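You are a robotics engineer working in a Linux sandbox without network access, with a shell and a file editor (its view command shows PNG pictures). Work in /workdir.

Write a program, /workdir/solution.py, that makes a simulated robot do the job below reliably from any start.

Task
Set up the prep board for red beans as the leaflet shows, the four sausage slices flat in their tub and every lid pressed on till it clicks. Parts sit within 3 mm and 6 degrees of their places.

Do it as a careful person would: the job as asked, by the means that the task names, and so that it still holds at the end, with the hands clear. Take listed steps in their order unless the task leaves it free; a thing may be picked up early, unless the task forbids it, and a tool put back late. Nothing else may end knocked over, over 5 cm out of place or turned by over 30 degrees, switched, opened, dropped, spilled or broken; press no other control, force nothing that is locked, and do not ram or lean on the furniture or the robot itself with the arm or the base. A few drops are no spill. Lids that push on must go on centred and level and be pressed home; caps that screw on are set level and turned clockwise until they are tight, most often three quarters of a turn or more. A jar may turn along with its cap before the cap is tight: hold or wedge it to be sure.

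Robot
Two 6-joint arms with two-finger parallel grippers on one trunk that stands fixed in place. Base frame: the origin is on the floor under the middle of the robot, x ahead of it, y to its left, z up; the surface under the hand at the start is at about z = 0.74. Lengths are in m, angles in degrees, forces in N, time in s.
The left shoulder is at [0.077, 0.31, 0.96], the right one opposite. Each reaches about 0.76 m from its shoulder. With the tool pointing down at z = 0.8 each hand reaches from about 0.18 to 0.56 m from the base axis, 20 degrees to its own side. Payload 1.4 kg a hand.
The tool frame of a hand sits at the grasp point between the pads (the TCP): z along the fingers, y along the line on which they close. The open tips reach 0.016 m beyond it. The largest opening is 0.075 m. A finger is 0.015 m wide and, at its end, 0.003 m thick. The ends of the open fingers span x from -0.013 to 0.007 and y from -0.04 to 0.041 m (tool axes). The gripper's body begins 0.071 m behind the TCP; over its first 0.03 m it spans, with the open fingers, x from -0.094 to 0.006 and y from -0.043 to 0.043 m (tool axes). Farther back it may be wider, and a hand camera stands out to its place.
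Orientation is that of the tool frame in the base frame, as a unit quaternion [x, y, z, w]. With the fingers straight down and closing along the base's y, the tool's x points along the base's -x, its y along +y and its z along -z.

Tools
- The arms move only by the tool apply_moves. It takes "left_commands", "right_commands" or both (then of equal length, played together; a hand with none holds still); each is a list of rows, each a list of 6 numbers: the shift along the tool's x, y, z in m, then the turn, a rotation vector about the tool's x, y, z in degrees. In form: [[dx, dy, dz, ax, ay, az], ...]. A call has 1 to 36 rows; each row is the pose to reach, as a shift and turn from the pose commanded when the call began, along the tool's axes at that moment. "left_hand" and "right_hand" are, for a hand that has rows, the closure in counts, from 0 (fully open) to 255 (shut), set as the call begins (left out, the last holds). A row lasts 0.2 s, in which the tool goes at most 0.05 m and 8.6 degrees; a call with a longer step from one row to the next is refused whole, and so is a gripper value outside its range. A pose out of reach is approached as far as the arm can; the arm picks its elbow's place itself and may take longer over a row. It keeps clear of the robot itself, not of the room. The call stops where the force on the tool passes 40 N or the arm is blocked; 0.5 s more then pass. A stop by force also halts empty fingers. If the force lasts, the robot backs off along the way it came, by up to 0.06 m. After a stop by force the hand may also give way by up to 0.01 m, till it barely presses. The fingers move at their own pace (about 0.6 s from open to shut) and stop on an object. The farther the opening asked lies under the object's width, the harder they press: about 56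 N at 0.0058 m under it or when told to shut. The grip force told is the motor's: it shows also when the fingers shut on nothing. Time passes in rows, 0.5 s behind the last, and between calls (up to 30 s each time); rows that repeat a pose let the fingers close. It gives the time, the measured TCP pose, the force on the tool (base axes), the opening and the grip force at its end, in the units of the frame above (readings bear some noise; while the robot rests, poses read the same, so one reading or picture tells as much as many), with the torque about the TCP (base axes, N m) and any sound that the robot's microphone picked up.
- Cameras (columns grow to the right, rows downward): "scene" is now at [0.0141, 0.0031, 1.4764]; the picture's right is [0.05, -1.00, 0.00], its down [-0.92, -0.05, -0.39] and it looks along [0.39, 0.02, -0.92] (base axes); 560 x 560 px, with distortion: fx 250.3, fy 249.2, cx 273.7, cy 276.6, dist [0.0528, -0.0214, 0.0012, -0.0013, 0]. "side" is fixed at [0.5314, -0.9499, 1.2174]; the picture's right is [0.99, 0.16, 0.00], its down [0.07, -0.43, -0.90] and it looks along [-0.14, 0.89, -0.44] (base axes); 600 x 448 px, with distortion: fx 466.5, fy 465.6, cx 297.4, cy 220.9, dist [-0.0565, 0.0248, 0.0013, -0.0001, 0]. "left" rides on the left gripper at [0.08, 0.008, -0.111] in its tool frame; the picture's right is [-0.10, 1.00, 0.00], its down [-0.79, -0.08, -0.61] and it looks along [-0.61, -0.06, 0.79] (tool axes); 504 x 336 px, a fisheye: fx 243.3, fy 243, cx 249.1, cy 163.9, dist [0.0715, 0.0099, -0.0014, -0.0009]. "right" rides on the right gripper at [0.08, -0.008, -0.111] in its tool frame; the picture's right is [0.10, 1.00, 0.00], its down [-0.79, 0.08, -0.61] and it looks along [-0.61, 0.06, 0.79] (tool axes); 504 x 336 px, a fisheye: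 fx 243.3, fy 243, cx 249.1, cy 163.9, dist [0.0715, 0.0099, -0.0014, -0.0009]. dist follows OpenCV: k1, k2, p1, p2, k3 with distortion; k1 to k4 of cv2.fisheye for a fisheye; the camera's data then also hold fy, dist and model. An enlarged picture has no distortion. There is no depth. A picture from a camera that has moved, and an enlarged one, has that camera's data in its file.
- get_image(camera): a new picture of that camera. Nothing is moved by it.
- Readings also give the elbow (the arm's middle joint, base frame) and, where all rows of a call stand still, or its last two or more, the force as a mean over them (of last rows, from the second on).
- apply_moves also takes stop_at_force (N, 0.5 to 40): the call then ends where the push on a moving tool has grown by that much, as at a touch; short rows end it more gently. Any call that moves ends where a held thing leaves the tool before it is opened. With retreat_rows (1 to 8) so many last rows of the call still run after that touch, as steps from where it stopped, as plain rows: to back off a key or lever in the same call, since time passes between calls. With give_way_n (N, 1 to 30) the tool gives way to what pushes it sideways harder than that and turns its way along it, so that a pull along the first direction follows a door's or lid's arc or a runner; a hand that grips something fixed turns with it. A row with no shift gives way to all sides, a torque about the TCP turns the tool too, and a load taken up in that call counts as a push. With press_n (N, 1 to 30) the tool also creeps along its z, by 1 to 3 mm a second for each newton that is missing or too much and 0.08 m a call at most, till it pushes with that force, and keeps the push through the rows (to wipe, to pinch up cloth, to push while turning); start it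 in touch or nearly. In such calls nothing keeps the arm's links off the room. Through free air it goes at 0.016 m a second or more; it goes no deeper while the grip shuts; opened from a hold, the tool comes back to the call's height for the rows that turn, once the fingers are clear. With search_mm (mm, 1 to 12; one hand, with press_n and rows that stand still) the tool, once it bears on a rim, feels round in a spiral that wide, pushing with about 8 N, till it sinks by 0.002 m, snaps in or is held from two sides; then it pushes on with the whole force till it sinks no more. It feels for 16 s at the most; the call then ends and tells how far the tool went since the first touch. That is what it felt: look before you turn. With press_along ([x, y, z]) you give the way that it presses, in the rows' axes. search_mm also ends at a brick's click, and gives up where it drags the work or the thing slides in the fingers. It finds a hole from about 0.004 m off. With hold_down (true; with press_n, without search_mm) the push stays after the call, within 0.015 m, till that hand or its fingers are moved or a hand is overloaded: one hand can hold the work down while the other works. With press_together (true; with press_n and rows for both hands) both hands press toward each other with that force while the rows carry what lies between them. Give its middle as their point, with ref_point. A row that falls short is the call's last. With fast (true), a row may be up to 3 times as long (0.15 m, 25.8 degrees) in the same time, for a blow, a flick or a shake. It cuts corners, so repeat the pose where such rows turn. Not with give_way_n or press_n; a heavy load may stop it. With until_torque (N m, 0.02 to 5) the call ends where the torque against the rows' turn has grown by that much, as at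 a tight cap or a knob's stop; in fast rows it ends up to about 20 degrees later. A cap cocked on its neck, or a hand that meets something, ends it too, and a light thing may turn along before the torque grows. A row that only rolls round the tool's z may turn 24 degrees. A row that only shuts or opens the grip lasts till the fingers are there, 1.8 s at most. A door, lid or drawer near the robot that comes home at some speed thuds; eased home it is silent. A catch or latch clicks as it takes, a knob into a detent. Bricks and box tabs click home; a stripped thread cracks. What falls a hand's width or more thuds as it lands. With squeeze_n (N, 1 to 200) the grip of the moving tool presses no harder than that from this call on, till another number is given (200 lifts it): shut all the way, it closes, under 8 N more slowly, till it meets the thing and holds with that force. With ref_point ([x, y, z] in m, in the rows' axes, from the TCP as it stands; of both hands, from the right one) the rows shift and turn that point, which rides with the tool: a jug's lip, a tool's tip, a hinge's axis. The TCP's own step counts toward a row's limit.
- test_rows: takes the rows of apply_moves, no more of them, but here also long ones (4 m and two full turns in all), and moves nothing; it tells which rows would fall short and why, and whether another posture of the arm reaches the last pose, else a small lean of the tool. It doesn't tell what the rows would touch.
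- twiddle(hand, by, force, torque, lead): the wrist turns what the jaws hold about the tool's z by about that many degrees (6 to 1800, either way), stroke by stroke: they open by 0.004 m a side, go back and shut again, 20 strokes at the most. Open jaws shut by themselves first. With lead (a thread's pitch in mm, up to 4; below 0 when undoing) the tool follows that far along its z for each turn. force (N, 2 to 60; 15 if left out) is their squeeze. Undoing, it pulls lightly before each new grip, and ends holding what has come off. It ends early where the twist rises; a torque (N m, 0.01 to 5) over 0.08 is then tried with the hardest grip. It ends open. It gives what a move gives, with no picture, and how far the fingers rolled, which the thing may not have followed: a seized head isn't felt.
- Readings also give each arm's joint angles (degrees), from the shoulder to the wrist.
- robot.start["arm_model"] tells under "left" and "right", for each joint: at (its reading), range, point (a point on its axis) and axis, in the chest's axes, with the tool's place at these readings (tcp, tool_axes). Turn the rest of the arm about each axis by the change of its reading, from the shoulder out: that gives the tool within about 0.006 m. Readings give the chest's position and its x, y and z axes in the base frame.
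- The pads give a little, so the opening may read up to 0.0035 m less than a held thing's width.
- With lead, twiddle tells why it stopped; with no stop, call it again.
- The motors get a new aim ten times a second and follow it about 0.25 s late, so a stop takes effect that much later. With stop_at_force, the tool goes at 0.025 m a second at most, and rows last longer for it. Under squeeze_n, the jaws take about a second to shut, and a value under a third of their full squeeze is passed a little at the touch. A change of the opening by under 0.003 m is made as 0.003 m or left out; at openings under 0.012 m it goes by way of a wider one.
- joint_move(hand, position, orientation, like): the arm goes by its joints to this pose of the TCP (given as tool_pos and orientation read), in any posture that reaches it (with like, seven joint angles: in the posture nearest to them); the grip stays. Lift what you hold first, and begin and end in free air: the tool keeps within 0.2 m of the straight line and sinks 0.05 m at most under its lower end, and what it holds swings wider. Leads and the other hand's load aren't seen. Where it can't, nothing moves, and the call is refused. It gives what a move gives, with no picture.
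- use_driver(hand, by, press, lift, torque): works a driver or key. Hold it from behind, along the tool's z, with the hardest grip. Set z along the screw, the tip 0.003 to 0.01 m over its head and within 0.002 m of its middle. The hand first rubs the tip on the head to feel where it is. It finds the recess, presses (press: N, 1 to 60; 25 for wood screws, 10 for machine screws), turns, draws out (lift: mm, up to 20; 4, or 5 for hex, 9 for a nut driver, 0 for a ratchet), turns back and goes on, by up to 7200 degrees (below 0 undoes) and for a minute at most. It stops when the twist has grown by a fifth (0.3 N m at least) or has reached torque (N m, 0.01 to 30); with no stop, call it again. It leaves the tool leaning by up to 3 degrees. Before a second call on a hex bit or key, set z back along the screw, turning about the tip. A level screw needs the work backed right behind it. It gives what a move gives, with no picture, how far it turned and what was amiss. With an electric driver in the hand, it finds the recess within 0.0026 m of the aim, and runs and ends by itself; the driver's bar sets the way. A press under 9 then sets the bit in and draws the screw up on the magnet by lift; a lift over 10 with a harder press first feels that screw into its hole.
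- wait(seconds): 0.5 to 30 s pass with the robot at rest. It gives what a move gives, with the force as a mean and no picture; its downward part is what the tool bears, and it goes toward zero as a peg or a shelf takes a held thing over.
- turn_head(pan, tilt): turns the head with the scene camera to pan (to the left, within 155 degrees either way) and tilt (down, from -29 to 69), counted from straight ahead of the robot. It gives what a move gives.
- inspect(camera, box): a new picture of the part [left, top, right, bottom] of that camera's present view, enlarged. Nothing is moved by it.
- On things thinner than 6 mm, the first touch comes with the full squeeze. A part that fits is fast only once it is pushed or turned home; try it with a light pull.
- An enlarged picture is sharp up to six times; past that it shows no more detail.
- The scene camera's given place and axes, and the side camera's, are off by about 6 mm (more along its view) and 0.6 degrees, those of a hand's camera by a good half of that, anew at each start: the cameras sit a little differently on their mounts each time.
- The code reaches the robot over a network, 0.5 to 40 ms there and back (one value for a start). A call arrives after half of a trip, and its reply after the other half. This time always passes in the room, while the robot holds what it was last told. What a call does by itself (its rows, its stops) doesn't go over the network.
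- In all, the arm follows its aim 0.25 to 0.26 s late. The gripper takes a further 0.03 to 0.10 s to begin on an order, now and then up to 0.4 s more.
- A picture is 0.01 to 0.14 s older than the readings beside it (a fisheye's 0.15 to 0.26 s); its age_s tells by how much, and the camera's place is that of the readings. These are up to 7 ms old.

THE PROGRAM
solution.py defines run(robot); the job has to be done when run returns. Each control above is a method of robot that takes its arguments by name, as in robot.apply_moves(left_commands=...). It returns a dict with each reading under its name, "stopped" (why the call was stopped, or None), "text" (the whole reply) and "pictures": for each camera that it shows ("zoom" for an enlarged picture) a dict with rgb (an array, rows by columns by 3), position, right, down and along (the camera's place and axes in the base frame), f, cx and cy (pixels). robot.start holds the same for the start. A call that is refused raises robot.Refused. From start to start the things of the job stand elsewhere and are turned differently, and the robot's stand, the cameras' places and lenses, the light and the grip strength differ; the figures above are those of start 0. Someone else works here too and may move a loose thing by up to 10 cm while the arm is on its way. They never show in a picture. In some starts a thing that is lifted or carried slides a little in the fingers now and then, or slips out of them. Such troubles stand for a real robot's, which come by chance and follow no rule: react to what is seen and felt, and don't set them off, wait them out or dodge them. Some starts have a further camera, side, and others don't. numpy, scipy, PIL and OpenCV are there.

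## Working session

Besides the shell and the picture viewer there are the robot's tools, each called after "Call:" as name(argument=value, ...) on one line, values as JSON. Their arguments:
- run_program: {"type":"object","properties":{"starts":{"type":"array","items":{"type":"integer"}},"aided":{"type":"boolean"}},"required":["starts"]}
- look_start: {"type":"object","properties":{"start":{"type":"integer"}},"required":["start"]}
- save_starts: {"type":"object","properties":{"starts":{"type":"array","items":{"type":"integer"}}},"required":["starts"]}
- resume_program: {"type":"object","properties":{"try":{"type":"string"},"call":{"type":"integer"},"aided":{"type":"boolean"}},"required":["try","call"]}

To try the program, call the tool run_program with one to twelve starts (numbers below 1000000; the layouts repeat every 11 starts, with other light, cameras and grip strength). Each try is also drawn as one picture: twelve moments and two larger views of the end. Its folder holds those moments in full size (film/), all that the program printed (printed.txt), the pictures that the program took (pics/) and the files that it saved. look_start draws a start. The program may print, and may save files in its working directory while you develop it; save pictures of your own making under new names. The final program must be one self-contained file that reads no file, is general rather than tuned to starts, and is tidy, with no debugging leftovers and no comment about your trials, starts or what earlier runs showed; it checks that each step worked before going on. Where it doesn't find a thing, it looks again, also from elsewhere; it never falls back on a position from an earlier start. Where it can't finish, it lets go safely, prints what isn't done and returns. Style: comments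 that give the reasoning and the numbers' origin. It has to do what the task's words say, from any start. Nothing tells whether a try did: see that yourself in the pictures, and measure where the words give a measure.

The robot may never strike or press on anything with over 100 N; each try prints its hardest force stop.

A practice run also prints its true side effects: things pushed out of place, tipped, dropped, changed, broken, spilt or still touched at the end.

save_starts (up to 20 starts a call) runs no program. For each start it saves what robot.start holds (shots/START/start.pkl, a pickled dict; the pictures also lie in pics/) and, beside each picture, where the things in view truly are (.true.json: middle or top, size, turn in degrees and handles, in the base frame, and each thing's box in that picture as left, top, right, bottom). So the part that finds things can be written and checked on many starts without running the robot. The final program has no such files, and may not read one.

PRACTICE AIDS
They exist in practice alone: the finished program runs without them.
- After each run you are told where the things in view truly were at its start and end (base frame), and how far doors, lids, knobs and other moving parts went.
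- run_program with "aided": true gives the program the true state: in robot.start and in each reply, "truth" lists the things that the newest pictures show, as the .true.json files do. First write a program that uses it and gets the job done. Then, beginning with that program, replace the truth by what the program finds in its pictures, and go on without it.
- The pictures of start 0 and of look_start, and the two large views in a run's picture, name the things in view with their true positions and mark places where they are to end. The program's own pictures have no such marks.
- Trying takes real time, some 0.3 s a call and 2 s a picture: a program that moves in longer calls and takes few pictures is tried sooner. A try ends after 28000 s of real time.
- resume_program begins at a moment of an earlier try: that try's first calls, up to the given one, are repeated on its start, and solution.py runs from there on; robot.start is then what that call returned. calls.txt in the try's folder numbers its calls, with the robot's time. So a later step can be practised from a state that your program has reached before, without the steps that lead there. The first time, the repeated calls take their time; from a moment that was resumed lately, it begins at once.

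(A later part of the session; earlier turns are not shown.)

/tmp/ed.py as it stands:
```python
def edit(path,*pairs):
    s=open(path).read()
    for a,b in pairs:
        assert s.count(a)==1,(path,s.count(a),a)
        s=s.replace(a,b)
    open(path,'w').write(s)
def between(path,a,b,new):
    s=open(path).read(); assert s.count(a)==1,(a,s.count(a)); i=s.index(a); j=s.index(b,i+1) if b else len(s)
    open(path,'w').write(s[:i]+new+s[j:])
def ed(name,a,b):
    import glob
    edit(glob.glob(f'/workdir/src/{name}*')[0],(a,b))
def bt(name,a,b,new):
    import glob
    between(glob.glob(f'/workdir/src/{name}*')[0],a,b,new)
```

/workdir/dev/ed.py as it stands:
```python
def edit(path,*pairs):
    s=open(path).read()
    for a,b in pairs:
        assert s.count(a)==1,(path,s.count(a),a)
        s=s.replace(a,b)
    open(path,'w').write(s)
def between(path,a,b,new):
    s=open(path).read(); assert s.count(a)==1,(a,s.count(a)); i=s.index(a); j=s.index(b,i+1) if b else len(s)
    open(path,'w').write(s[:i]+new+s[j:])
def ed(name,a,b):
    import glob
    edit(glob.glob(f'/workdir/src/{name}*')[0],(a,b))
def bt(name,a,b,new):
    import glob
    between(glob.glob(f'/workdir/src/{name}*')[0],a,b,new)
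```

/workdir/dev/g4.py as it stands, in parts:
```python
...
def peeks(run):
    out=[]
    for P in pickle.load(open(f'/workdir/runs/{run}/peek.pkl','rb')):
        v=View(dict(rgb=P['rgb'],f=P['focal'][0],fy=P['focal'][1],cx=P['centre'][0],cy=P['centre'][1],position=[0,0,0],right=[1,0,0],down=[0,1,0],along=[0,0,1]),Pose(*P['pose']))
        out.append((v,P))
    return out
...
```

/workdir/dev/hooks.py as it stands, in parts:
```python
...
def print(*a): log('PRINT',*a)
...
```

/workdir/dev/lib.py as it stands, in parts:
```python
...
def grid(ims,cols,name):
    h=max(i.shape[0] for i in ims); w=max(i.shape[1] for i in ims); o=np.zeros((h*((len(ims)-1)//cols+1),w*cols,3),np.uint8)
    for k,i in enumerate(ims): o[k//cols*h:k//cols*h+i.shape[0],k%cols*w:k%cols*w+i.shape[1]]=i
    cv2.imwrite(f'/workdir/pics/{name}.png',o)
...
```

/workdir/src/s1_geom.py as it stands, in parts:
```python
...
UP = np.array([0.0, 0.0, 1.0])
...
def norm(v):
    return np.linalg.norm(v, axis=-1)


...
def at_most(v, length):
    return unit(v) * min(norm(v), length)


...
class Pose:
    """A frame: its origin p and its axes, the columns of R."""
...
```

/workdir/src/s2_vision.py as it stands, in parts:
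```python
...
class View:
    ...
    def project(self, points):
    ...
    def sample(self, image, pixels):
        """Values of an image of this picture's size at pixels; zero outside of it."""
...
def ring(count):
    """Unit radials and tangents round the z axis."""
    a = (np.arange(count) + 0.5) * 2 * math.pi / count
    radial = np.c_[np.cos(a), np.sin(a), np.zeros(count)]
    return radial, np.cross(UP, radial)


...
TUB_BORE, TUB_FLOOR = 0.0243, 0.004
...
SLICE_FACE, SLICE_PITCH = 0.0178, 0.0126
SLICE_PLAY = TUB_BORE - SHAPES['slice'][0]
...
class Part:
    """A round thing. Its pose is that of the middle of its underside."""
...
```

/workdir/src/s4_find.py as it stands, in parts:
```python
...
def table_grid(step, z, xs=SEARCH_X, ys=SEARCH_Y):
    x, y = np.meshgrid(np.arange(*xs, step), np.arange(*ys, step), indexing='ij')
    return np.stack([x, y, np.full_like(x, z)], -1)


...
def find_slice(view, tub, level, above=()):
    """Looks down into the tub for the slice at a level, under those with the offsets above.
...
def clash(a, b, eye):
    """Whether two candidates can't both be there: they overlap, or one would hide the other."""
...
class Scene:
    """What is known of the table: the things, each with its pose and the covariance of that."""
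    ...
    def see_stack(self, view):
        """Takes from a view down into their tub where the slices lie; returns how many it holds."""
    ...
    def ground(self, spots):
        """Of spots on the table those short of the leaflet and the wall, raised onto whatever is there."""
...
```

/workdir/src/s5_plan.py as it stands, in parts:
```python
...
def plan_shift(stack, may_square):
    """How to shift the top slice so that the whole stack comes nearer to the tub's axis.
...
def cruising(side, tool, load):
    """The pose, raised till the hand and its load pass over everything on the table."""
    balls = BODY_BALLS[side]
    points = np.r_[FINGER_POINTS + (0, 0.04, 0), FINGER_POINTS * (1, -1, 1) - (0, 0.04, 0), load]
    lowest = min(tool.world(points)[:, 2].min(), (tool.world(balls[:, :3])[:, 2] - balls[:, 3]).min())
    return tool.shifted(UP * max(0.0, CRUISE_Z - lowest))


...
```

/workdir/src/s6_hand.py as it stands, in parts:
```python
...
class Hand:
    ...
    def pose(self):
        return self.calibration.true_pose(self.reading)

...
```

```bash
cd /workdir; diff src_bak7/s7_job.py src/s7_job.py | head -150; cat dev/g4.py dev/g6.py | head -120
```

```text
8a9
> NUDGE_FORCE = 2.3
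104a106,107
>         if part.kind == 'slice':
>             self.peek()
160c163,183
<         return self.examine(part)[1] > (0.35 if part.kind == 'slice' else 0.25)
---
>         return self.examine(part)[1] > 0.25
> 
>     def peek(self):
>         """Looks down into the slices' tub, and brings the record of what it holds in line with that."""
>         scene, tub = self.scene, self.scene.tubs[-1]
>         plan = plan_peek(self.hands, scene, tub, self.out)
>         if not plan:
>             raise Trouble(f'no hand can look into the {tub}')
>         hand, tool = plan
>         self.travel(hand, tool, FULL_OPENING)
>         self.look(hand, tub, tub.top, 0)
>         count = scene.see_stack(self.look(hand, tub, tub.top, 60))
>         inside = [part for part in scene.placed if part.kind == 'slice']
>         if count < len(inside):
>             scene.forget(inside[-1])
>             raise Trouble(f'a {inside[-1]} does not lie flat in its tub')
>         # One that was lost on the way may have fallen in.
>         for part in [part for part in scene.slices if part.pose is None][:count - len(inside)]:
>             part.pose, part.unsure = Pose(), False
>             scene.placed.append(part)
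>         scene.anchor()
276a300,324
>     def centre(self, part):
>         """Looks where a slice has landed in its tub, and nudges the stack if any of it lies off the axis."""
>         scene = self.scene
>         self.peek()
>         inside = [other for other in scene.placed if other.kind == 'slice']
>         # Of the 3 mm allowed, 1 is left for the tub's own play, but less with each nudge that didn't do.
>         if norm(scene.stack).max() < min(0.002 + 0.0001 * self.presses[part], 0.0028):
>             scene.centred = inside
>             return
>         stance = plan_nudge(self.hands, scene, inside[-1], self.out)
>         # A stroke of 7 mm keeps the fingers off the tub's rim.
>         shift = at_most(plan_shift(scene.stack, self.presses[part] < 4), 0.007)
>         if not stance or norm(shift) < 0.0003:
>             # It is left for the next slice to take along.
>             self.moves[part] = MOST_MOVES
>             return
>         self.presses[part] += 1
>         self.stance, hand, tub = stance, stance.hand, scene.host(part)
>         self.travel(hand, stance.tool(stance.spot), FULL_OPENING)
>         self.look(hand, tub, tub.top)
>         hand.grip(0, squeeze_n=40)
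>         start = stance.tool(tub.pose.p + UP * (TUB_FLOOR + len(inside) * SLICE_PITCH - part.height) - shift / 2)
>         hand.settle(stance.tool(tub.top - UP * (part.height - 0.005) - shift / 2), 0.0015)
>         hand.nudge(start, shift, NUDGE_FORCE)
> 
345,348d392
<         # Only four slices that all lie flat bring the last one to just under the tub's rim.
<         if part.kind == 'slice' and all(map(scene.is_done, scene.slices)) and not self.confirm(part):
<             scene.forget(part)
<             raise Trouble('the last slice does not lie flat on the other three')
406c450
<                 return self.press_home(part)
---
>                 return self.press_home(part) if part.kind == 'lid' else self.centre(part)
496c540,541
<                 lack = 'has not clicked' if part in scene.placed else 'is not in its place'
---
>                 last = 'has not clicked' if part.kind == 'lid' else "lies off its tub's axis"
>                 lack = last if part in scene.placed else 'is not in its place'
from lib import *
def peeks(run):
    out=[]
    for P in pickle.load(open(f'/workdir/runs/{run}/peek.pkl','rb')):
        v=View(dict(rgb=P['rgb'],f=P['focal'][0],fy=P['focal'][1],cx=P['centre'][0],cy=P['centre'][1],position=[0,0,0],right=[1,0,0],down=[0,1,0],along=[0,0,1]),Pose(*P['pose']))
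        out.append((v,P))
    return out
if __name__=='__main__':
    ims=[]
    for v,P in peeks('049_start68')[:7]+peeks('049_start77'):
        tub=Part('tub','red',Pose(P['tub'])); u=v.project(tub.top-.02*UP); h=int(v.focal[0]*.036/.17)
        print(v.size,v.focal,P['k'],P['true'],np.round((v.pose.p-tub.top)*1e3))
        im=cv2.getRectSubPix(v.rgb[...,::-1].copy(),(2*h,2*h),tuple(map(float,u))); ims.append(cv2.resize(im,(420,420),interpolation=cv2.INTER_CUBIC))
    grid(ims,4,'c1')
from g4 import *
sc=Scene()
for v,P in peeks('049_start68')[:6]+peeks('049_start77'):
    if P['true']==[[4,3,-20]]: sc.stack=[]
    sc.tubs[-1].pose=Pose(P['tub']); t=time.time(); n=sc.see_stack(v)
    print(n,np.round(np.array(sc.stack)[:,:2]*1e3,1).tolist(),[a[:2] for a in sorted(P['true'],key=lambda a:a[2])],round(time.time()-t,2),np.round(plan_shift(sc.stack,True)*1e3,1))
# the plan on made-up stacks
rng=np.random.default_rng(0); worst=[]; cnt=[]
for _ in range(300):
    st=[]; m=0
    for k in range(4):
        st.append(at_most(np.r_[rng.normal(0,.003 if rng.random()<.3 else .001,2),0],SLICE_PLAY))
        for n in range(12):
            if norm(st).max()<min(.002+.0001*n,.0028) or k==0: break
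            s=at_most(plan_shift(st,n<4),.007)
            if norm(s)<.0003: break
            st=drawn_along(st,s+np.r_[rng.normal(0,.0005,2),0]); m+=1
    worst.append(norm(st).max()); cnt.append(m)
print(np.percentile(worst,[50,90,99,100])*1e3,np.percentile(cnt,[50,90,99,100]))
```

```bash
cd /workdir/runs; for r in 051_start64 051_start73 051_start75; do echo == $r; grep -E "PEEK|DROPPED|OFF|NUDGE " $r/log.txt | cut -c1-210 | head -24; done; grep -h NUDGED 051_start73/log.txt | tail -2 | cut -c1-600
```

```text
== 051_start64
[114] OFF [0.0, 0.0, 0.0]
[124] DROPPED at [0.6, -0.2, 2.1]
[128] PEEK 1 [1.0, 0.26, 0.35, 0.18] [[-1.3, -2.2]] true [[-1, -2]] tub-seat [-0.3, 0.1] eye [-9.0, -17.0, 167.0]
[137] OFF [-3.2, 1.4, 0.0]
[146] DROPPED at [-2.5, 1.5, -0.2]
[150] PEEK 2 [0.45, 1.0, 0.44, 0.56] [[-1.1, -2.3], [-3.2, 2.3]] true [[-1, -2], [-3, 3]] tub-seat [-0.3, 0.2] eye [-8.0, -17.0, 165.0]
[154] NUDGE [4.3, -5.5] sausage slice Hold right tilt 29 bite 2 rel 6 at [ 0.548  -0.268   0.7646] r=0.489 cost 0.7
[176] PEEK 2 [0.13, 1.0, 0.38, 0.22] [[1.9, -4.4], [0.2, 0.1]] true [[2, -4], [0, 0]] tub-seat [0.4, -0.0] eye [-11.0, -17.0, 166.0]
[180] NUDGE [2.2, -5.1] sausage slice Hold right tilt 29 bite 2 rel 6 at [ 0.5477 -0.2684  0.7646] r=0.489 cost 0.7
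[203] PEEK 2 [0.12, 1.0, 0.51, 0.15] [[3.4, -4.3], [2.7, -0.5]] true [[3, -4], [3, -1]] tub-seat [0.3, -0.1] eye [-10.0, -16.0, 165.0]
[207] NUDGE [-1.3, -4.8] sausage slice Hold right tilt 29 bite 2 rel 6 at [ 0.5468 -0.2684  0.7646] r=0.488 cost 0.7
[230] PEEK 2 [0.12, 1.0, 0.52, 0.14] [[3.4, -4.4], [3.1, -1.2]] true [[3, -4], [3, -1]] tub-seat [0.2, -0.2] eye [-10.0, -18.0, 166.0]
[234] NUDGE [-2.6, -4.3] sausage slice Hold right tilt 29 bite 2 rel 6 at [ 0.546  -0.2681  0.7646] r=0.487 cost 0.7
[256] PEEK 2 [0.11, 1.0, 0.51, 0.07] [[3.0, -4.6], [3.1, -2.0]] true [[3, -4], [3, -1]] tub-seat [0.2, -0.2] eye [-10.0, -18.0, 166.0]
[260] NUDGE [-3.1, 3.3] sausage slice Hold right tilt 29 bite 2 rel 6 at [ 0.5454 -0.2678  0.7646] r=0.486 cost 0.7
[281] PEEK 2 [0.12, 1.0, 0.49, 0.13] [[2.8, -4.0], [2.9, -1.4]] true [[3, -4], [3, -1]] tub-seat [-0.1, -0.1] eye [-9.0, -16.0, 166.0]
[285] NUDGE [-2.9, 2.7] sausage slice Hold right tilt 29 bite 2 rel 6 at [ 0.5451 -0.2677  0.7646] r=0.486 cost 0.7
[307] PEEK 2 [0.11, 1.0, 0.51, 0.15] [[2.7, -3.5], [2.8, -1.0]] true [[3, -3], [3, -1]] tub-seat [-0.5, 0.1] eye [-8.0, -17.0, 166.0]
[311] NUDGE [-2.7, 2.2] sausage slice Hold right tilt 29 bite 2 rel 6 at [ 0.5453 -0.2678  0.7646] r=0.486 cost 0.7
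[330] PEEK 2 [0.12, 1.0, 0.59, 0.13] [[1.8, -3.2], [1.9, -0.6]] true [[2, -3], [2, 0]] tub-seat [-0.5, 0.1] eye [-8.0, -17.0, 166.0]
[334] NUDGE [-1.8, 1.9] sausage slice Hold right tilt 29 bite 2 rel 6 at [ 0.5459 -0.2681  0.7646] r=0.487 cost 0.7
[351] PEEK 2 [0.12, 1.0, 0.62, 0.16] [[1.4, -2.9], [1.5, -0.3]] true [[2, -3], [2, 0]] tub-seat [-0.5, 0.2] eye [-8.0, -16.0, 166.0]
[355] NUDGE [-1.4, 1.6] sausage slice Hold right tilt 29 bite 2 rel 6 at [ 0.5464 -0.2685  0.7646] r=0.487 cost 0.7
[371] PEEK 2 [0.12, 1.0, 0.61, 0.16] [[1.6, -2.9], [1.7, -0.3]] true [[2, -3], [2, 0]] tub-seat [-0.6, 0.2] eye [-7.0, -17.0, 166.0]
== 051_start73
[80] OFF [-3.4, 0.6, 0.0]
[90] DROPPED at [-3.1, 0.9, 1.4]
[94] PEEK 1 [1.0, 0.25, 0.16, -0.11] [[-3.4, 0.4]] true [[-3, 1]] tub-seat [-0.2, 0.3] eye [14.0, -35.0, 163.0]
[102] OFF [0.0, 0.0, 0.0]
[111] DROPPED at [0.4, -0.0, -0.1]
[115] PEEK 2 [0.06, 1.0, 0.46, 0.02] [[-3.4, 0.4], [0.2, -1.2]] true [[-3, 1], [0, -1]] tub-seat [-0.2, 0.4] eye [12.0, -35.0, 162.0]
[119] NUDGE [-5.2, 3.5] sausage slice Hold right tilt 29 bite 2 rel 2 at [ 0.3183 -0.0155  0.7646] r=0.384 cost 0.7
[141] PEEK 2 [0.09, 1.0, 0.46, 0.28] [[-4.1, 3.0], [-0.5, 1.4]] true [[-5, 2], [-1, 1]] tub-seat [-0.5, 0.3] eye [13.0, -35.0, 163.0]
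[145] NUDGE [-4.5, 0.9] sausage slice Hold right tilt 29 bite 2 rel 2 at [ 0.3181 -0.0149  0.7646] r=0.385 cost 0.7
[167] PEEK 2 [0.07, 1.0, 0.48, 0.19] [[-4.4, 3.4], [-1.0, 1.9]] true [[-4, 3], [-1, 2]] tub-seat [-0.5, 0.3] eye [13.0, -34.0, 164.0]
[171] NUDGE [-4.0, 0.4] sausage slice Hold right tilt 29 bite 2 rel 2 at [ 0.318  -0.0143  0.7646] r=0.385 cost 0.7
[192] PEEK 2 [0.08, 1.0, 0.49, 0.13] [[-4.0, 3.7], [-0.9, 2.5]] true [[-4, 3], [-1, 3]] tub-seat [-0.4, 0.3] eye [14.0, -34.0, 164.0]
[197] NUDGE [-4.1, -0.2] sausage slice Hold right tilt 29 bite 2 rel 2 at [ 0.318  -0.0138  0.7646] r=0.385 cost 0.7
[220] PEEK 2 [0.08, 1.0, 0.48, 0.03] [[-3.7, 4.1], [-1.0, 3.3]] true [[-4, 3], [-1, 3]] tub-seat [-0.4, 0.3] eye [14.0, -33.0, 164.0]
[224] NUDGE [2.3, -3.7] sausage slice Hold right tilt 29 bite 2 rel 2 at [ 0.3179 -0.0136  0.7646] r=0.385 cost 0.7
[244] PEEK 2 [0.07, 1.0, 0.48, 0.1] [[-2.0, 3.8], [0.8, 3.0]] true [[-2, 3], [1, 3]] tub-seat [-0.4, -0.5] eye [13.0, -30.0, 165.0]
[248] NUDGE [0.6, -3.4] sausage slice Hold right tilt 29 bite 2 rel 2 at [ 0.3178 -0.0131  0.7646] r=0.386 cost 0.7
[269] PEEK 2 [0.1, 1.0, 0.39, 0.25] [[-2.0, 2.6], [0.8, 1.8]] true [[-2, 1], [1, 1]] tub-seat [-0.2, -0.4] eye [13.0, -31.0, 164.0]
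[273] NUDGE [0.6, -2.2] sausage slice Hold right tilt 29 bite 2 rel 2 at [ 0.3179 -0.0127  0.7646] r=0.386 cost 0.7
[291] PEEK 2 [0.07, 1.0, 0.45, 0.11] [[-1.0, 1.6], [1.7, 0.8]] true [[-2, 1], [1, 0]] tub-seat [-0.1, -0.5] eye [15.0, -32.0, 165.0]
[299] OFF [0.0, 0.0, 0.0]
[308] DROPPED at [0.5, 0.5, 0.1]
[312] PEEK 3 [-0.07, 0.07, 1.0, 0.28] [[-1.0, 1.6], [1.7, 0.8], [0.3, 0.1]] true [[-2, 1], [1, 0], [0, 0]] tub-seat [-0.1, -0.4] eye [14.0, -33.0, 164.0]
[320] OFF [-0.7, 3.4, 0.0]
== 051_start75
[112] OFF [1.3, -3.3, 0.0]
[123] DROPPED at [2.1, -2.3, -0.1]
[127] PEEK 1 [1.0, 0.54, 0.19, 0.1] [[1.9, -1.7]] true [[2, -1]] tub-seat [-0.5, 0.2] eye [-6.0, -16.0, 166.0]
[136] OFF [2.5, -2.4, 0.0]
[145] DROPPED at [2.9, -2.0, 3.3]
[149] PEEK 2 [0.15, 1.0, 0.48, 0.18] [[1.9, -1.7], [3.6, -3.5]] true [[2, -1], [4, -3]] tub-seat [-0.5, 0.1] eye [-8.0, -15.0, 166.0]
[153] NUDGE [-2.8, 2.6] sausage slice Hold right tilt 29 bite 2 rel 5 at [ 0.5537 -0.258   0.7646] r=0.495 cost 0.7
[171] PEEK 2 [0.16, 1.0, 0.47, 0.2] [[1.6, -1.2], [3.3, -3.0]] true [[2, -1], [4, -3]] tub-seat [-0.5, 0.2] eye [-6.0, -16.0, 166.0]
[176] NUDGE [-2.4, 2.1] sausage slice Hold right tilt 29 bite 2 rel 5 at [ 0.554  -0.2585  0.7646] r=0.496 cost 0.7
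[197] PEEK 2 [0.14, 1.0, 0.43, 0.2] [[0.9, -0.9], [2.6, -2.7]] true [[1, 0], [3, -2]] tub-seat [-0.5, 0.3] eye [-5.0, -17.0, 167.0]
[201] NUDGE [-1.8, 1.8] sausage slice Hold right tilt 29 bite 2 rel 5 at [ 0.5544 -0.259   0.7646] r=0.496 cost 0.7
[216] PEEK 2 [0.16, 1.0, 0.4, 0.21] [[0.6, -0.9], [2.4, -2.7]] true [[1, -1], [3, -2]] tub-seat [-0.5, 0.2] eye [-7.0, -18.0, 164.0]
[220] NUDGE [-1.5, 1.8] sausage slice Hold right tilt 29 bite 2 rel 5 at [ 0.5547 -0.2594  0.7646] r=0.496 cost 0.7
[239] PEEK 2 [0.15, 1.0, 0.38, 0.14] [[0.6, -0.8], [2.3, -2.6]] true [[1, 0], [3, -2]] tub-seat [-0.5, 0.3] eye [-6.0, -18.0, 165.0]
[243] NUDGE [-1.5, 1.7] sausage slice Hold right tilt 29 bite 2 rel 5 at [ 0.555  -0.2597  0.7646] r=0.497 cost 0.7
[260] PEEK 2 [0.14, 1.0, 0.46, 0.22] [[0.3, -0.1], [2.0, -1.9]] true [[1, 0], [2, -1]] tub-seat [-0.5, 0.4] eye [-7.0, -18.0, 165.0]
[264] NUDGE [-1.1, 1.0] sausage slice Hold right tilt 29 bite 2 rel 5 at [ 0.5553 -0.2602  0.7646] r=0.497 cost 0.7
[281] PEEK 2 [0.13, 1.0, 0.5, 0.17] [[0.4, 0.2], [2.1, -1.6]] true [[1, 1], [2, -1]] tub-seat [-0.5, 0.4] eye [-6.0, -19.0, 165.0]
[285] NUDGE [-1.3, 0.7] sausage slice Hold right tilt 29 bite 2 rel 5 at [ 0.5555 -0.2607  0.7646] r=0.497 cost 0.7
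[303] PEEK 2 [0.13, 1.0, 0.56, 0.21] [[1.4, 0.9], [3.2, -0.9]] true [[2, 0], [4, -1]] tub-seat [-0.4, 0.6] eye [-6.0, -18.0, 165.0]
[307] NUDGE [-2.3, 0.0] sausage slice Hold right tilt 29 bite 2 rel 6 at [ 0.5555 -0.2612  0.7646] r=0.497 cost 0.7
[323] PEEK 2 [0.12, 1.0, 0.53, 0.21] [[0.9, 1.0], [2.6, -0.8]] true [[1, 1], [3, -1]] tub-seat [-0.5, 0.5] eye [-5.0, -19.0, 166.0]
[331] OFF [-2.0, -2.9, 0.0]
[340] DROPPED at [-1.8, -3.0, 2.1]
[348] NUDGED (-0.1,-0.2,4.1|0.9) (-0.1,-0.7,2.2|0.3) (-0.4,-0.9,1.3|0.5) (-0.4,-0.9,1.2|0.8) (-0.0,-1.2,0.6|1.4) (0.2,-1.3,0.2|1.7) (0.2,-1.4,0.2|1.4) (-0.1,-0.7,-1.4|2.9) (-0.4,-1.5,-1.9|4.1) (0.4,-1.9,-1.9|3.7) (-0.4,-2.1,-1.4|2.6) (0.4,-1.3,2.1|-1.1)
[365] NUDGED (0.7,-0.6,2.7|0.5) (0.1,-1.4,1.8|0.2) (-0.0,-1.3,1.0|0.6) (-0.1,-1.4,1.0|0.2) (0.3,-1.6,0.5|1.3) (0.1,-1.5,-0.1|1.7) (-0.2,-1.5,-0.6|2.5) (-0.8,-2.0,-1.4|2.4) (0.4,-0.5,2.8|-0.6)
```

```bash
cd /workdir/dev; cat lib.py | head -60
```

```text
import glob,pickle,json,sys,time
for _f in sorted(glob.glob('/workdir/src/s*.py')): exec(compile(open(_f).read(),_f,'exec'))
np.set_printoptions(precision=4,suppress=True,linewidth=200)
NAMES={'celery tub':('tub','yellow'),'pepper tub':('tub','green'),'onion tub':('tub','white'),'sausage tub':('tub','red'),'cajun seasoning jar':('jar','orange'),'black pepper jar':('jar','black'),'bouillon jar':('jar','yellow'),'thyme jar':('jar','brown'),'thick sausage slice':('slice','meat')}
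def truth_things(s):
    T={}
    for f in glob.glob(f'/workdir/shots/{s}/pics/*.true.json'):
        for t in json.load(open(f))['things']: T[(t['name'],tuple(t['centre']))]=t
    out=[]
    for t in T.values():
        c=np.array(t['centre'])
        if t['name']=='prep board': out.insert(0,Board(Pose(c+[0,0,.011],rot_z(t['yaw']*DEG))))
        elif t['name'] in NAMES: out.append(Part(*NAMES[t['name']],Pose(c-[0,0,t['size'][2]/2])))
    return out
def draw(view,things,others=None,scale=2,reach=2.0):
    im=cv2.resize((view.rgb*(0.6+0.4*view.usable[...,None])).astype(np.uint8),None,fx=scale,fy=scale,interpolation=cv2.INTER_CUBIC)[...,::-1].copy()
    tr=Trace(view,things,others or things); f,c,v=tr.measure(reach)
    for u,ff,cc,vv in zip(tr.pixels,f,c,v):
        if vv: cv2.circle(im,tuple((((u+.5)*scale-.5)*8).astype(int)),8,(255,255,0) if cc>.2 and abs(ff)<1.2 else (255,0,255),-1,shift=3)
    return im
def grid(ims,cols,name):
    h=max(i.shape[0] for i in ims); w=max(i.shape[1] for i in ims); o=np.zeros((h*((len(ims)-1)//cols+1),w*cols,3),np.uint8)
    for k,i in enumerate(ims): o[k//cols*h:k//cols*h+i.shape[0],k%cols*w:k%cols*w+i.shape[1]]=i
    cv2.imwrite(f'/workdir/pics/{name}.png',o)
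def views(d):
    out=[]
    with open(f'/workdir/runs/{d}/views.pkl','rb') as f:
        while True:
            try: out.append(pickle.load(f))
            except EOFError: return out
def restore(st,fit=True):
    """hand, view, scene of a logged hand view"""
    sc=Scene()
    for p,s in zip(sc.all_parts,st['parts']):
        if s is not None: p.pose=Pose(s[0],s[1]); p.doubt=s[2]
    sc.board=Board(Pose(*st['board'][:2])); sc.leaflet=st['leaflet'] and Leaflet(Pose(*st['leaflet'])); sc.wall=st['wall']
    h=Hand.__new__(Hand); h.side=st['side']; h.calibration=c=Calibration(h.side); c.state,c.doubt=st['cal'][0].copy(),st['cal'][1].copy(); c.last_view=Pose(*st['cal'][2:])
    h.reading=Pose(*st['reading']); h.mount=Pose(*st['mount']); h.mount_doubt=st['mount_doubt']; h.opening=st['opening']; h.suspected=None
    h.held=None if st['held'] is None else sc.all_parts[st['held']]; h.in_hand=st['in_hand'] and Pose(*st['in_hand'])
    L=st['lens']; v=View(dict(rgb=cv2.imdecode(st['png'],1),f=L['focal'][0],fy=L['focal'][1],cx=L['centre'][0],cy=L['centre'][1],model=L['model'],dist=L['dist'],position=[0,0,0],right=[1,0,0],down=[0,1,0],along=[0,0,1]))
    f=None
    if fit:
        f=h.place_view(v,sc,st['point'],8)
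        if h.held: h.see_held(v,sc)
    return h,v,sc,f
def load(f):
    d=json.load(open(f[:-4]+'.json')); d['rgb']=cv2.imread(f)[...,::-1].copy(); return d
TNAME={v:k for k,v in NAMES.items()}
def true_entry(st,part):
    c=[t for t in st['truth'] if t['name']==TNAME.get((part.kind,part.colour))]
    return min(c,key=lambda t:norm(np.array(t['centre'])-part.middle)) if c else None
def head(run,n):
    st=pickle.load(open(f'/workdir/runs/{run}/head{n:04d}.pkl','rb'))
    sc=Scene()
    for p,s in zip(sc.all_parts,st['parts']):
        if s is not None: p.pose=Pose(s[0],s[1]); p.doubt=s[2]
    sc.placed=[sc.all_parts[i] for i in st['placed']]; sc.clicked=[p for p in sc.placed if p.kind=='lid']
    sc.board=Board(Pose(*st['board'][:2])); sc.leaflet=st['leaflet'] and Leaflet(Pose(*st['leaflet'])); sc.wall=st['wall']
    v=View(dict(rgb=cv2.imdecode(st['png'],1),f=st['focal'][0],cx=st['centre'][0],cy=st['centre'][1],position=[0,0,0],right=[1,0,0],down=[0,1,0],along=[0,0,1]),Pose(*st['pose']))
    v.usable=cv2.imdecode(st['usable'],0).astype(np.float32)
```

```bash
cd /workdir/dev; cat > g7.py <<'E'
from g4 import *
def fs(view,tub,level,out=0.0005,cap=0.4):
    offsets = table_grid(0.00025, 0, *[(-0.006, 0.0061)] * 2).reshape(-1, 3)
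    offsets, radial = offsets[norm(offsets) < SLICE_PLAY + 0.0006], ring(48)[0]
    rims = tub.pose.p + UP * (TUB_FLOOR + level * SLICE_PITCH) + offsets[:, None] + radial * SLICE_FACE
    face, skin = (view.sample(view.tones, view.project(rims + radial * o))[..., 0] for o in (-out, out))
    share = np.clip((face - skin) / cap, 0, 1).mean(1)
    return share.max(), (face-skin).mean(1).max()
for run in ('051_start64','051_start68','051_start71','051_start73','051_start75','051_start77'):
    last=None
    for v,P in peeks(run):
        n=len(P['true'])
        if n==last: continue
        last=n
        tub=Part('tub','red',Pose(P['tub']))
        L=np.arange(0,4.6,.25)
        a=np.array([fs(v,tub,l) for l in L])
        print(run[-2:],n,P['k'],'share',np.round(a[::4,0],2),'mean',np.round(a[::4,1],2),'best',L[a[:,1].argmax()],round(a[:,1].max(),2))
E
python3 g7.py
```

```text
64 1 1 share [0.6  1.   0.55 0.61 0.51] mean [0.59 1.28 0.47 0.49 0.42] best 1.0 1.28
64 2 2 share [0.54 0.67 1.   0.66 0.74] mean [0.53 0.61 1.21 0.59 0.46] best 2.0 1.21
68 1 1 share [0.42 1.   0.47 0.5  0.76] mean [0.43 1.21 0.35 0.32 0.48] best 1.0 1.21
68 2 2 share [0.36 0.45 1.   0.55 0.69] mean [0.35 0.46 1.18 0.38 0.47] best 1.75 1.19
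68 3 3 share [0.39 0.44 0.5  1.   0.74] mean [0.36 0.42 0.55 1.32 0.63] best 3.0 1.32
71 1 1 share [0.48 1.   0.55 0.6  0.47] mean [0.61 1.4  0.59 0.56 0.31] best 1.0 1.4
71 2 2 share [0.49 0.61 1.   0.68 0.83] mean [0.54 0.67 1.19 0.45 0.6 ] best 2.0 1.19
73 1 1 share [0.44 1.   0.55 0.46 0.3 ] mean [0.55 1.34 0.51 0.31 0.23] best 1.0 1.34
73 2 2 share [0.38 0.44 1.   0.67 0.38] mean [0.44 0.56 1.36 0.57 0.4 ] best 2.0 1.36
73 3 3 share [0.33 0.36 0.44 1.   0.57] mean [0.35 0.4  0.52 1.46 0.5 ] best 3.0 1.46
73 4 4 share [0.36 0.38 0.43 0.53 1.  ] mean [0.35 0.37 0.5  0.64 1.46] best 4.0 1.46
75 1 1 share [0.48 1.   0.72 0.52 0.46] mean [0.57 1.31 0.62 0.44 0.33] best 1.0 1.31
75 2 2 share [0.47 0.49 1.   0.69 0.51] mean [0.47 0.51 1.25 0.58 0.38] best 2.0 1.25
75 3 3 share [0.37 0.47 0.52 1.   0.79] mean [0.37 0.43 0.55 1.41 0.74] best 3.0 1.41
77 1 1 share [0.48 0.72 0.52 0.5  0.34] mean [0.28 0.4  0.25 0.26 0.15] best 0.75 0.41
77 2 2 share [0.4  0.48 1.   0.7  0.58] mean [0.4  0.52 1.33 0.6  0.49] best 2.25 1.36
77 3 3 share [0.41 0.49 0.61 1.   0.68] mean [0.44 0.54 0.68 1.32 0.5 ] best 3.0 1.32
```

```bash
cd /workdir/dev; cat > g8.py <<'E'
from g4 import *
ims=[]
for run,idx in (('051_start77',(0,1)),('051_start64',(0,)),('051_start73',(-1,))):
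  pk=peeks(run)
  for i in idx:
    v,P=pk[i]
    tub=Part('tub','red',Pose(P['tub'])); u=v.project(tub.top-.02*UP); h=int(v.focal[0]*.036/.17)
    print(v.size,v.focal,P['k'],P['true'],np.round((v.pose.p-tub.top)*1e3))
    im=cv2.getRectSubPix(v.rgb[...,::-1].copy(),(2*h,2*h),tuple(map(float,u))); ims.append(cv2.resize(im,(400,400),interpolation=cv2.INTER_CUBIC))
grid(ims,4,'c1')
E
python3 g8.py
```

```text
[504 504] [607.2 607.2] 1 [[-4, 0, -20]] [-38.  10. 163.]
[504 504] [667.1 667.1] 2 [[-4, 0, -20], [1, -1, -7]] [  0.  17. 168.]
[504 504] [692.1 692.1] 1 [[-1, -2, -20]] [ -9. -17. 167.]
[504 504] [843.3 843.3] 4 [[-2, 1, -20], [1, 0, -7], [0, 0, 5], [-1, 2, 18]] [ 15. -33. 165.]
```

View /workdir/pics/c1.png

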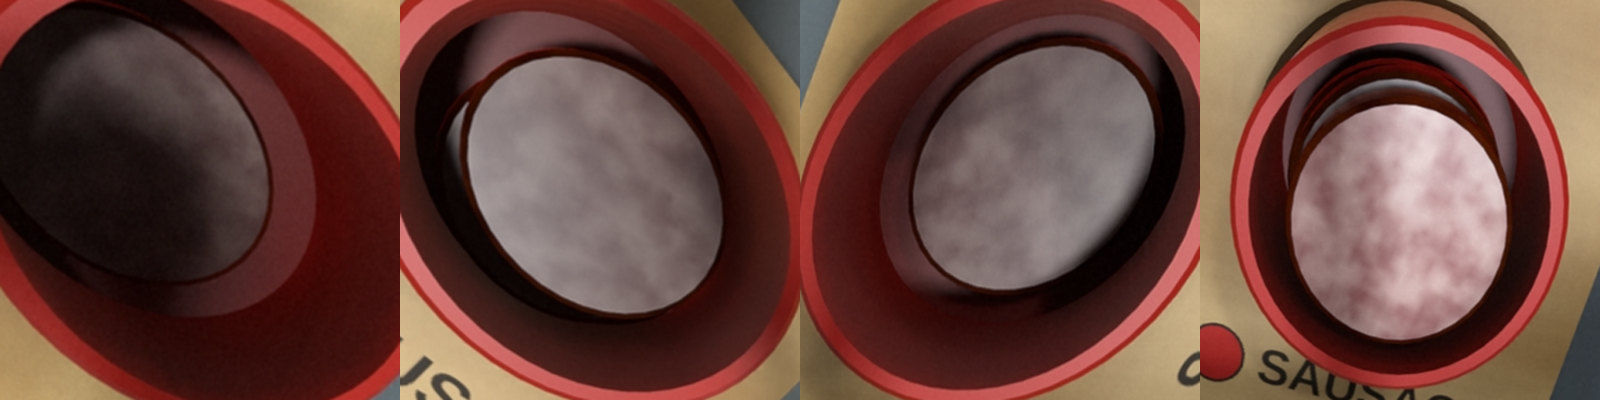

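```bash
cd /workdir/dev; cat > e9.py <<'E'
from ed import *
bt('s4','def find_slice(','def clash(','''def find_slice(view, tub, count):
    """Looks down into the tub for the top one of so many slices.

    Returns about what share of its face's edge shows, and its offset from the tub's axis."""
    offsets = table_grid(0.00025, 0, *[(-0.006, 0.0061)] * 2).reshape(-1, 3)
    offsets, radial = offsets[norm(offsets) < SLICE_PLAY + 0.0006], ring(48)[0]
    rims = tub.pose.p + UP * (TUB_FLOOR + count * SLICE_PITCH) + offsets[:, None] + radial * SLICE_FACE
    face, skin = (view.sample(view.tones, view.project(rims + radial * out))[..., 0] for out in (-0.0005, 0.0005))
    share = np.clip((face - skin) / 0.8, 0, 1).mean(1)
    best = (share > share.max() - 0.05) & (norm(offsets - offsets[share.argmax()]) < 0.0012)
    return share.max(), offsets[best].mean(0)


''')
bt('s4','    def see_stack(','    def ground(','''    def see_stack(self, view):
        """Takes from a view down into their tub where the slices lie; returns how many lie flat in it."""
        # A flat slice on top shows all round, or half round if it is deep down and in shadow.
        # At a wrong height, the tub's own edges make up at most 0.6 of a slice's.
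        shares, offsets = zip((0.3, None), *(find_slice(view, self.tubs[-1], n + 1) for n in range(len(self.slices))))
        count = int(np.argmax(shares - 0.1 * np.arange(len(shares))))
        if count > len(self.stack):
            self.stack += [offsets[count]] * (count - len(self.stack))
        elif count:
            # They slide more easily on the tub's floor than on each other, so they move as one.
            self.stack = [at_most(offset + offsets[count] - self.stack[count - 1], SLICE_PLAY)
                          for offset in self.stack[:count]]
        return count

''')
bt('s5','def plan_shift(','def cruising(','')
E
python3 e9.py; cat > g7.py <<'E'
from g4 import *
for run in ('051_start64','051_start68','051_start71','051_start73','051_start75','051_start77','049_start68'):
    last=None; sc=Scene(); worst=9; err=[]
    for v,P in peeks(run)[:40]:
        n=len(P['true'])
        tub=sc.tubs[-1]; tub.pose=Pose(P['tub'])
        s=np.array([.3]+[find_slice(v,tub,l)[0] for l in range(1,5)]); t=s-.1*np.arange(5)
        k=sc.see_stack(v); m=t[n]-np.delete(t,n).max(); worst=min(worst,m)
        err.append(norm(sc.stack[-1][:2]*1e3-P['true'][-1][:2]))
        if n!=last or m<.2: print(run[-2:],n,k,np.round(s,2),round(m,2))
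        last=n
    print(' worst margin',round(worst,2),'top err',np.round(np.percentile(err,[50,100]),1))
E
python3 g7.py
```

```text
64 1 1 [0.3  1.   0.48 0.45 0.41] 0.6
64 2 2 [0.3  0.57 0.95 0.57 0.52] 0.28
 worst margin 0.28 top err [0.4 1.2]
68 1 1 [0.3  0.97 0.4  0.37 0.57] 0.57
68 2 2 [0.3  0.4  0.98 0.4  0.55] 0.48
68 3 3 [0.3  0.39 0.44 1.   0.63] 0.4
 worst margin 0.33 top err [0.4 1.3]
71 1 1 [0.3  1.   0.47 0.47 0.33] 0.6
71 2 2 [0.3  0.55 0.97 0.56 0.64] 0.32
 worst margin 0.32 top err [0.5 1. ]
73 1 1 [0.3  1.   0.49 0.37 0.26] 0.6
73 2 2 [0.3  0.41 1.   0.58 0.36] 0.49
73 3 3 [0.3  0.32 0.41 1.   0.49] 0.4
73 4 4 [0.3  0.35 0.41 0.48 1.  ] 0.3
 worst margin 0.3 top err [0.6 1.1]
75 1 1 [0.3  1.   0.56 0.41 0.33] 0.54
75 2 2 [0.3  0.41 1.   0.58 0.4 ] 0.49
75 3 3 [0.3  0.39 0.45 1.   0.67] 0.4
 worst margin 0.4 top err [0.7 1. ]
77 1 1 [0.3  0.53 0.32 0.34 0.22] 0.13
77 2 2 [0.3  0.43 1.   0.6  0.48] 0.47
77 3 3 [0.3  0.44 0.56 0.99 0.55] 0.33
 worst margin 0.13 top err [0.5 0.9]
68 1 1 [0.3  0.91 0.49 0.42 0.6 ] 0.51
68 2 2 [0.3  0.5  0.95 0.48 0.68] 0.35
68 3 3 [0.3  0.43 0.47 1.   0.52] 0.37
 worst margin 0.35 top err [0.9 4.8]
```

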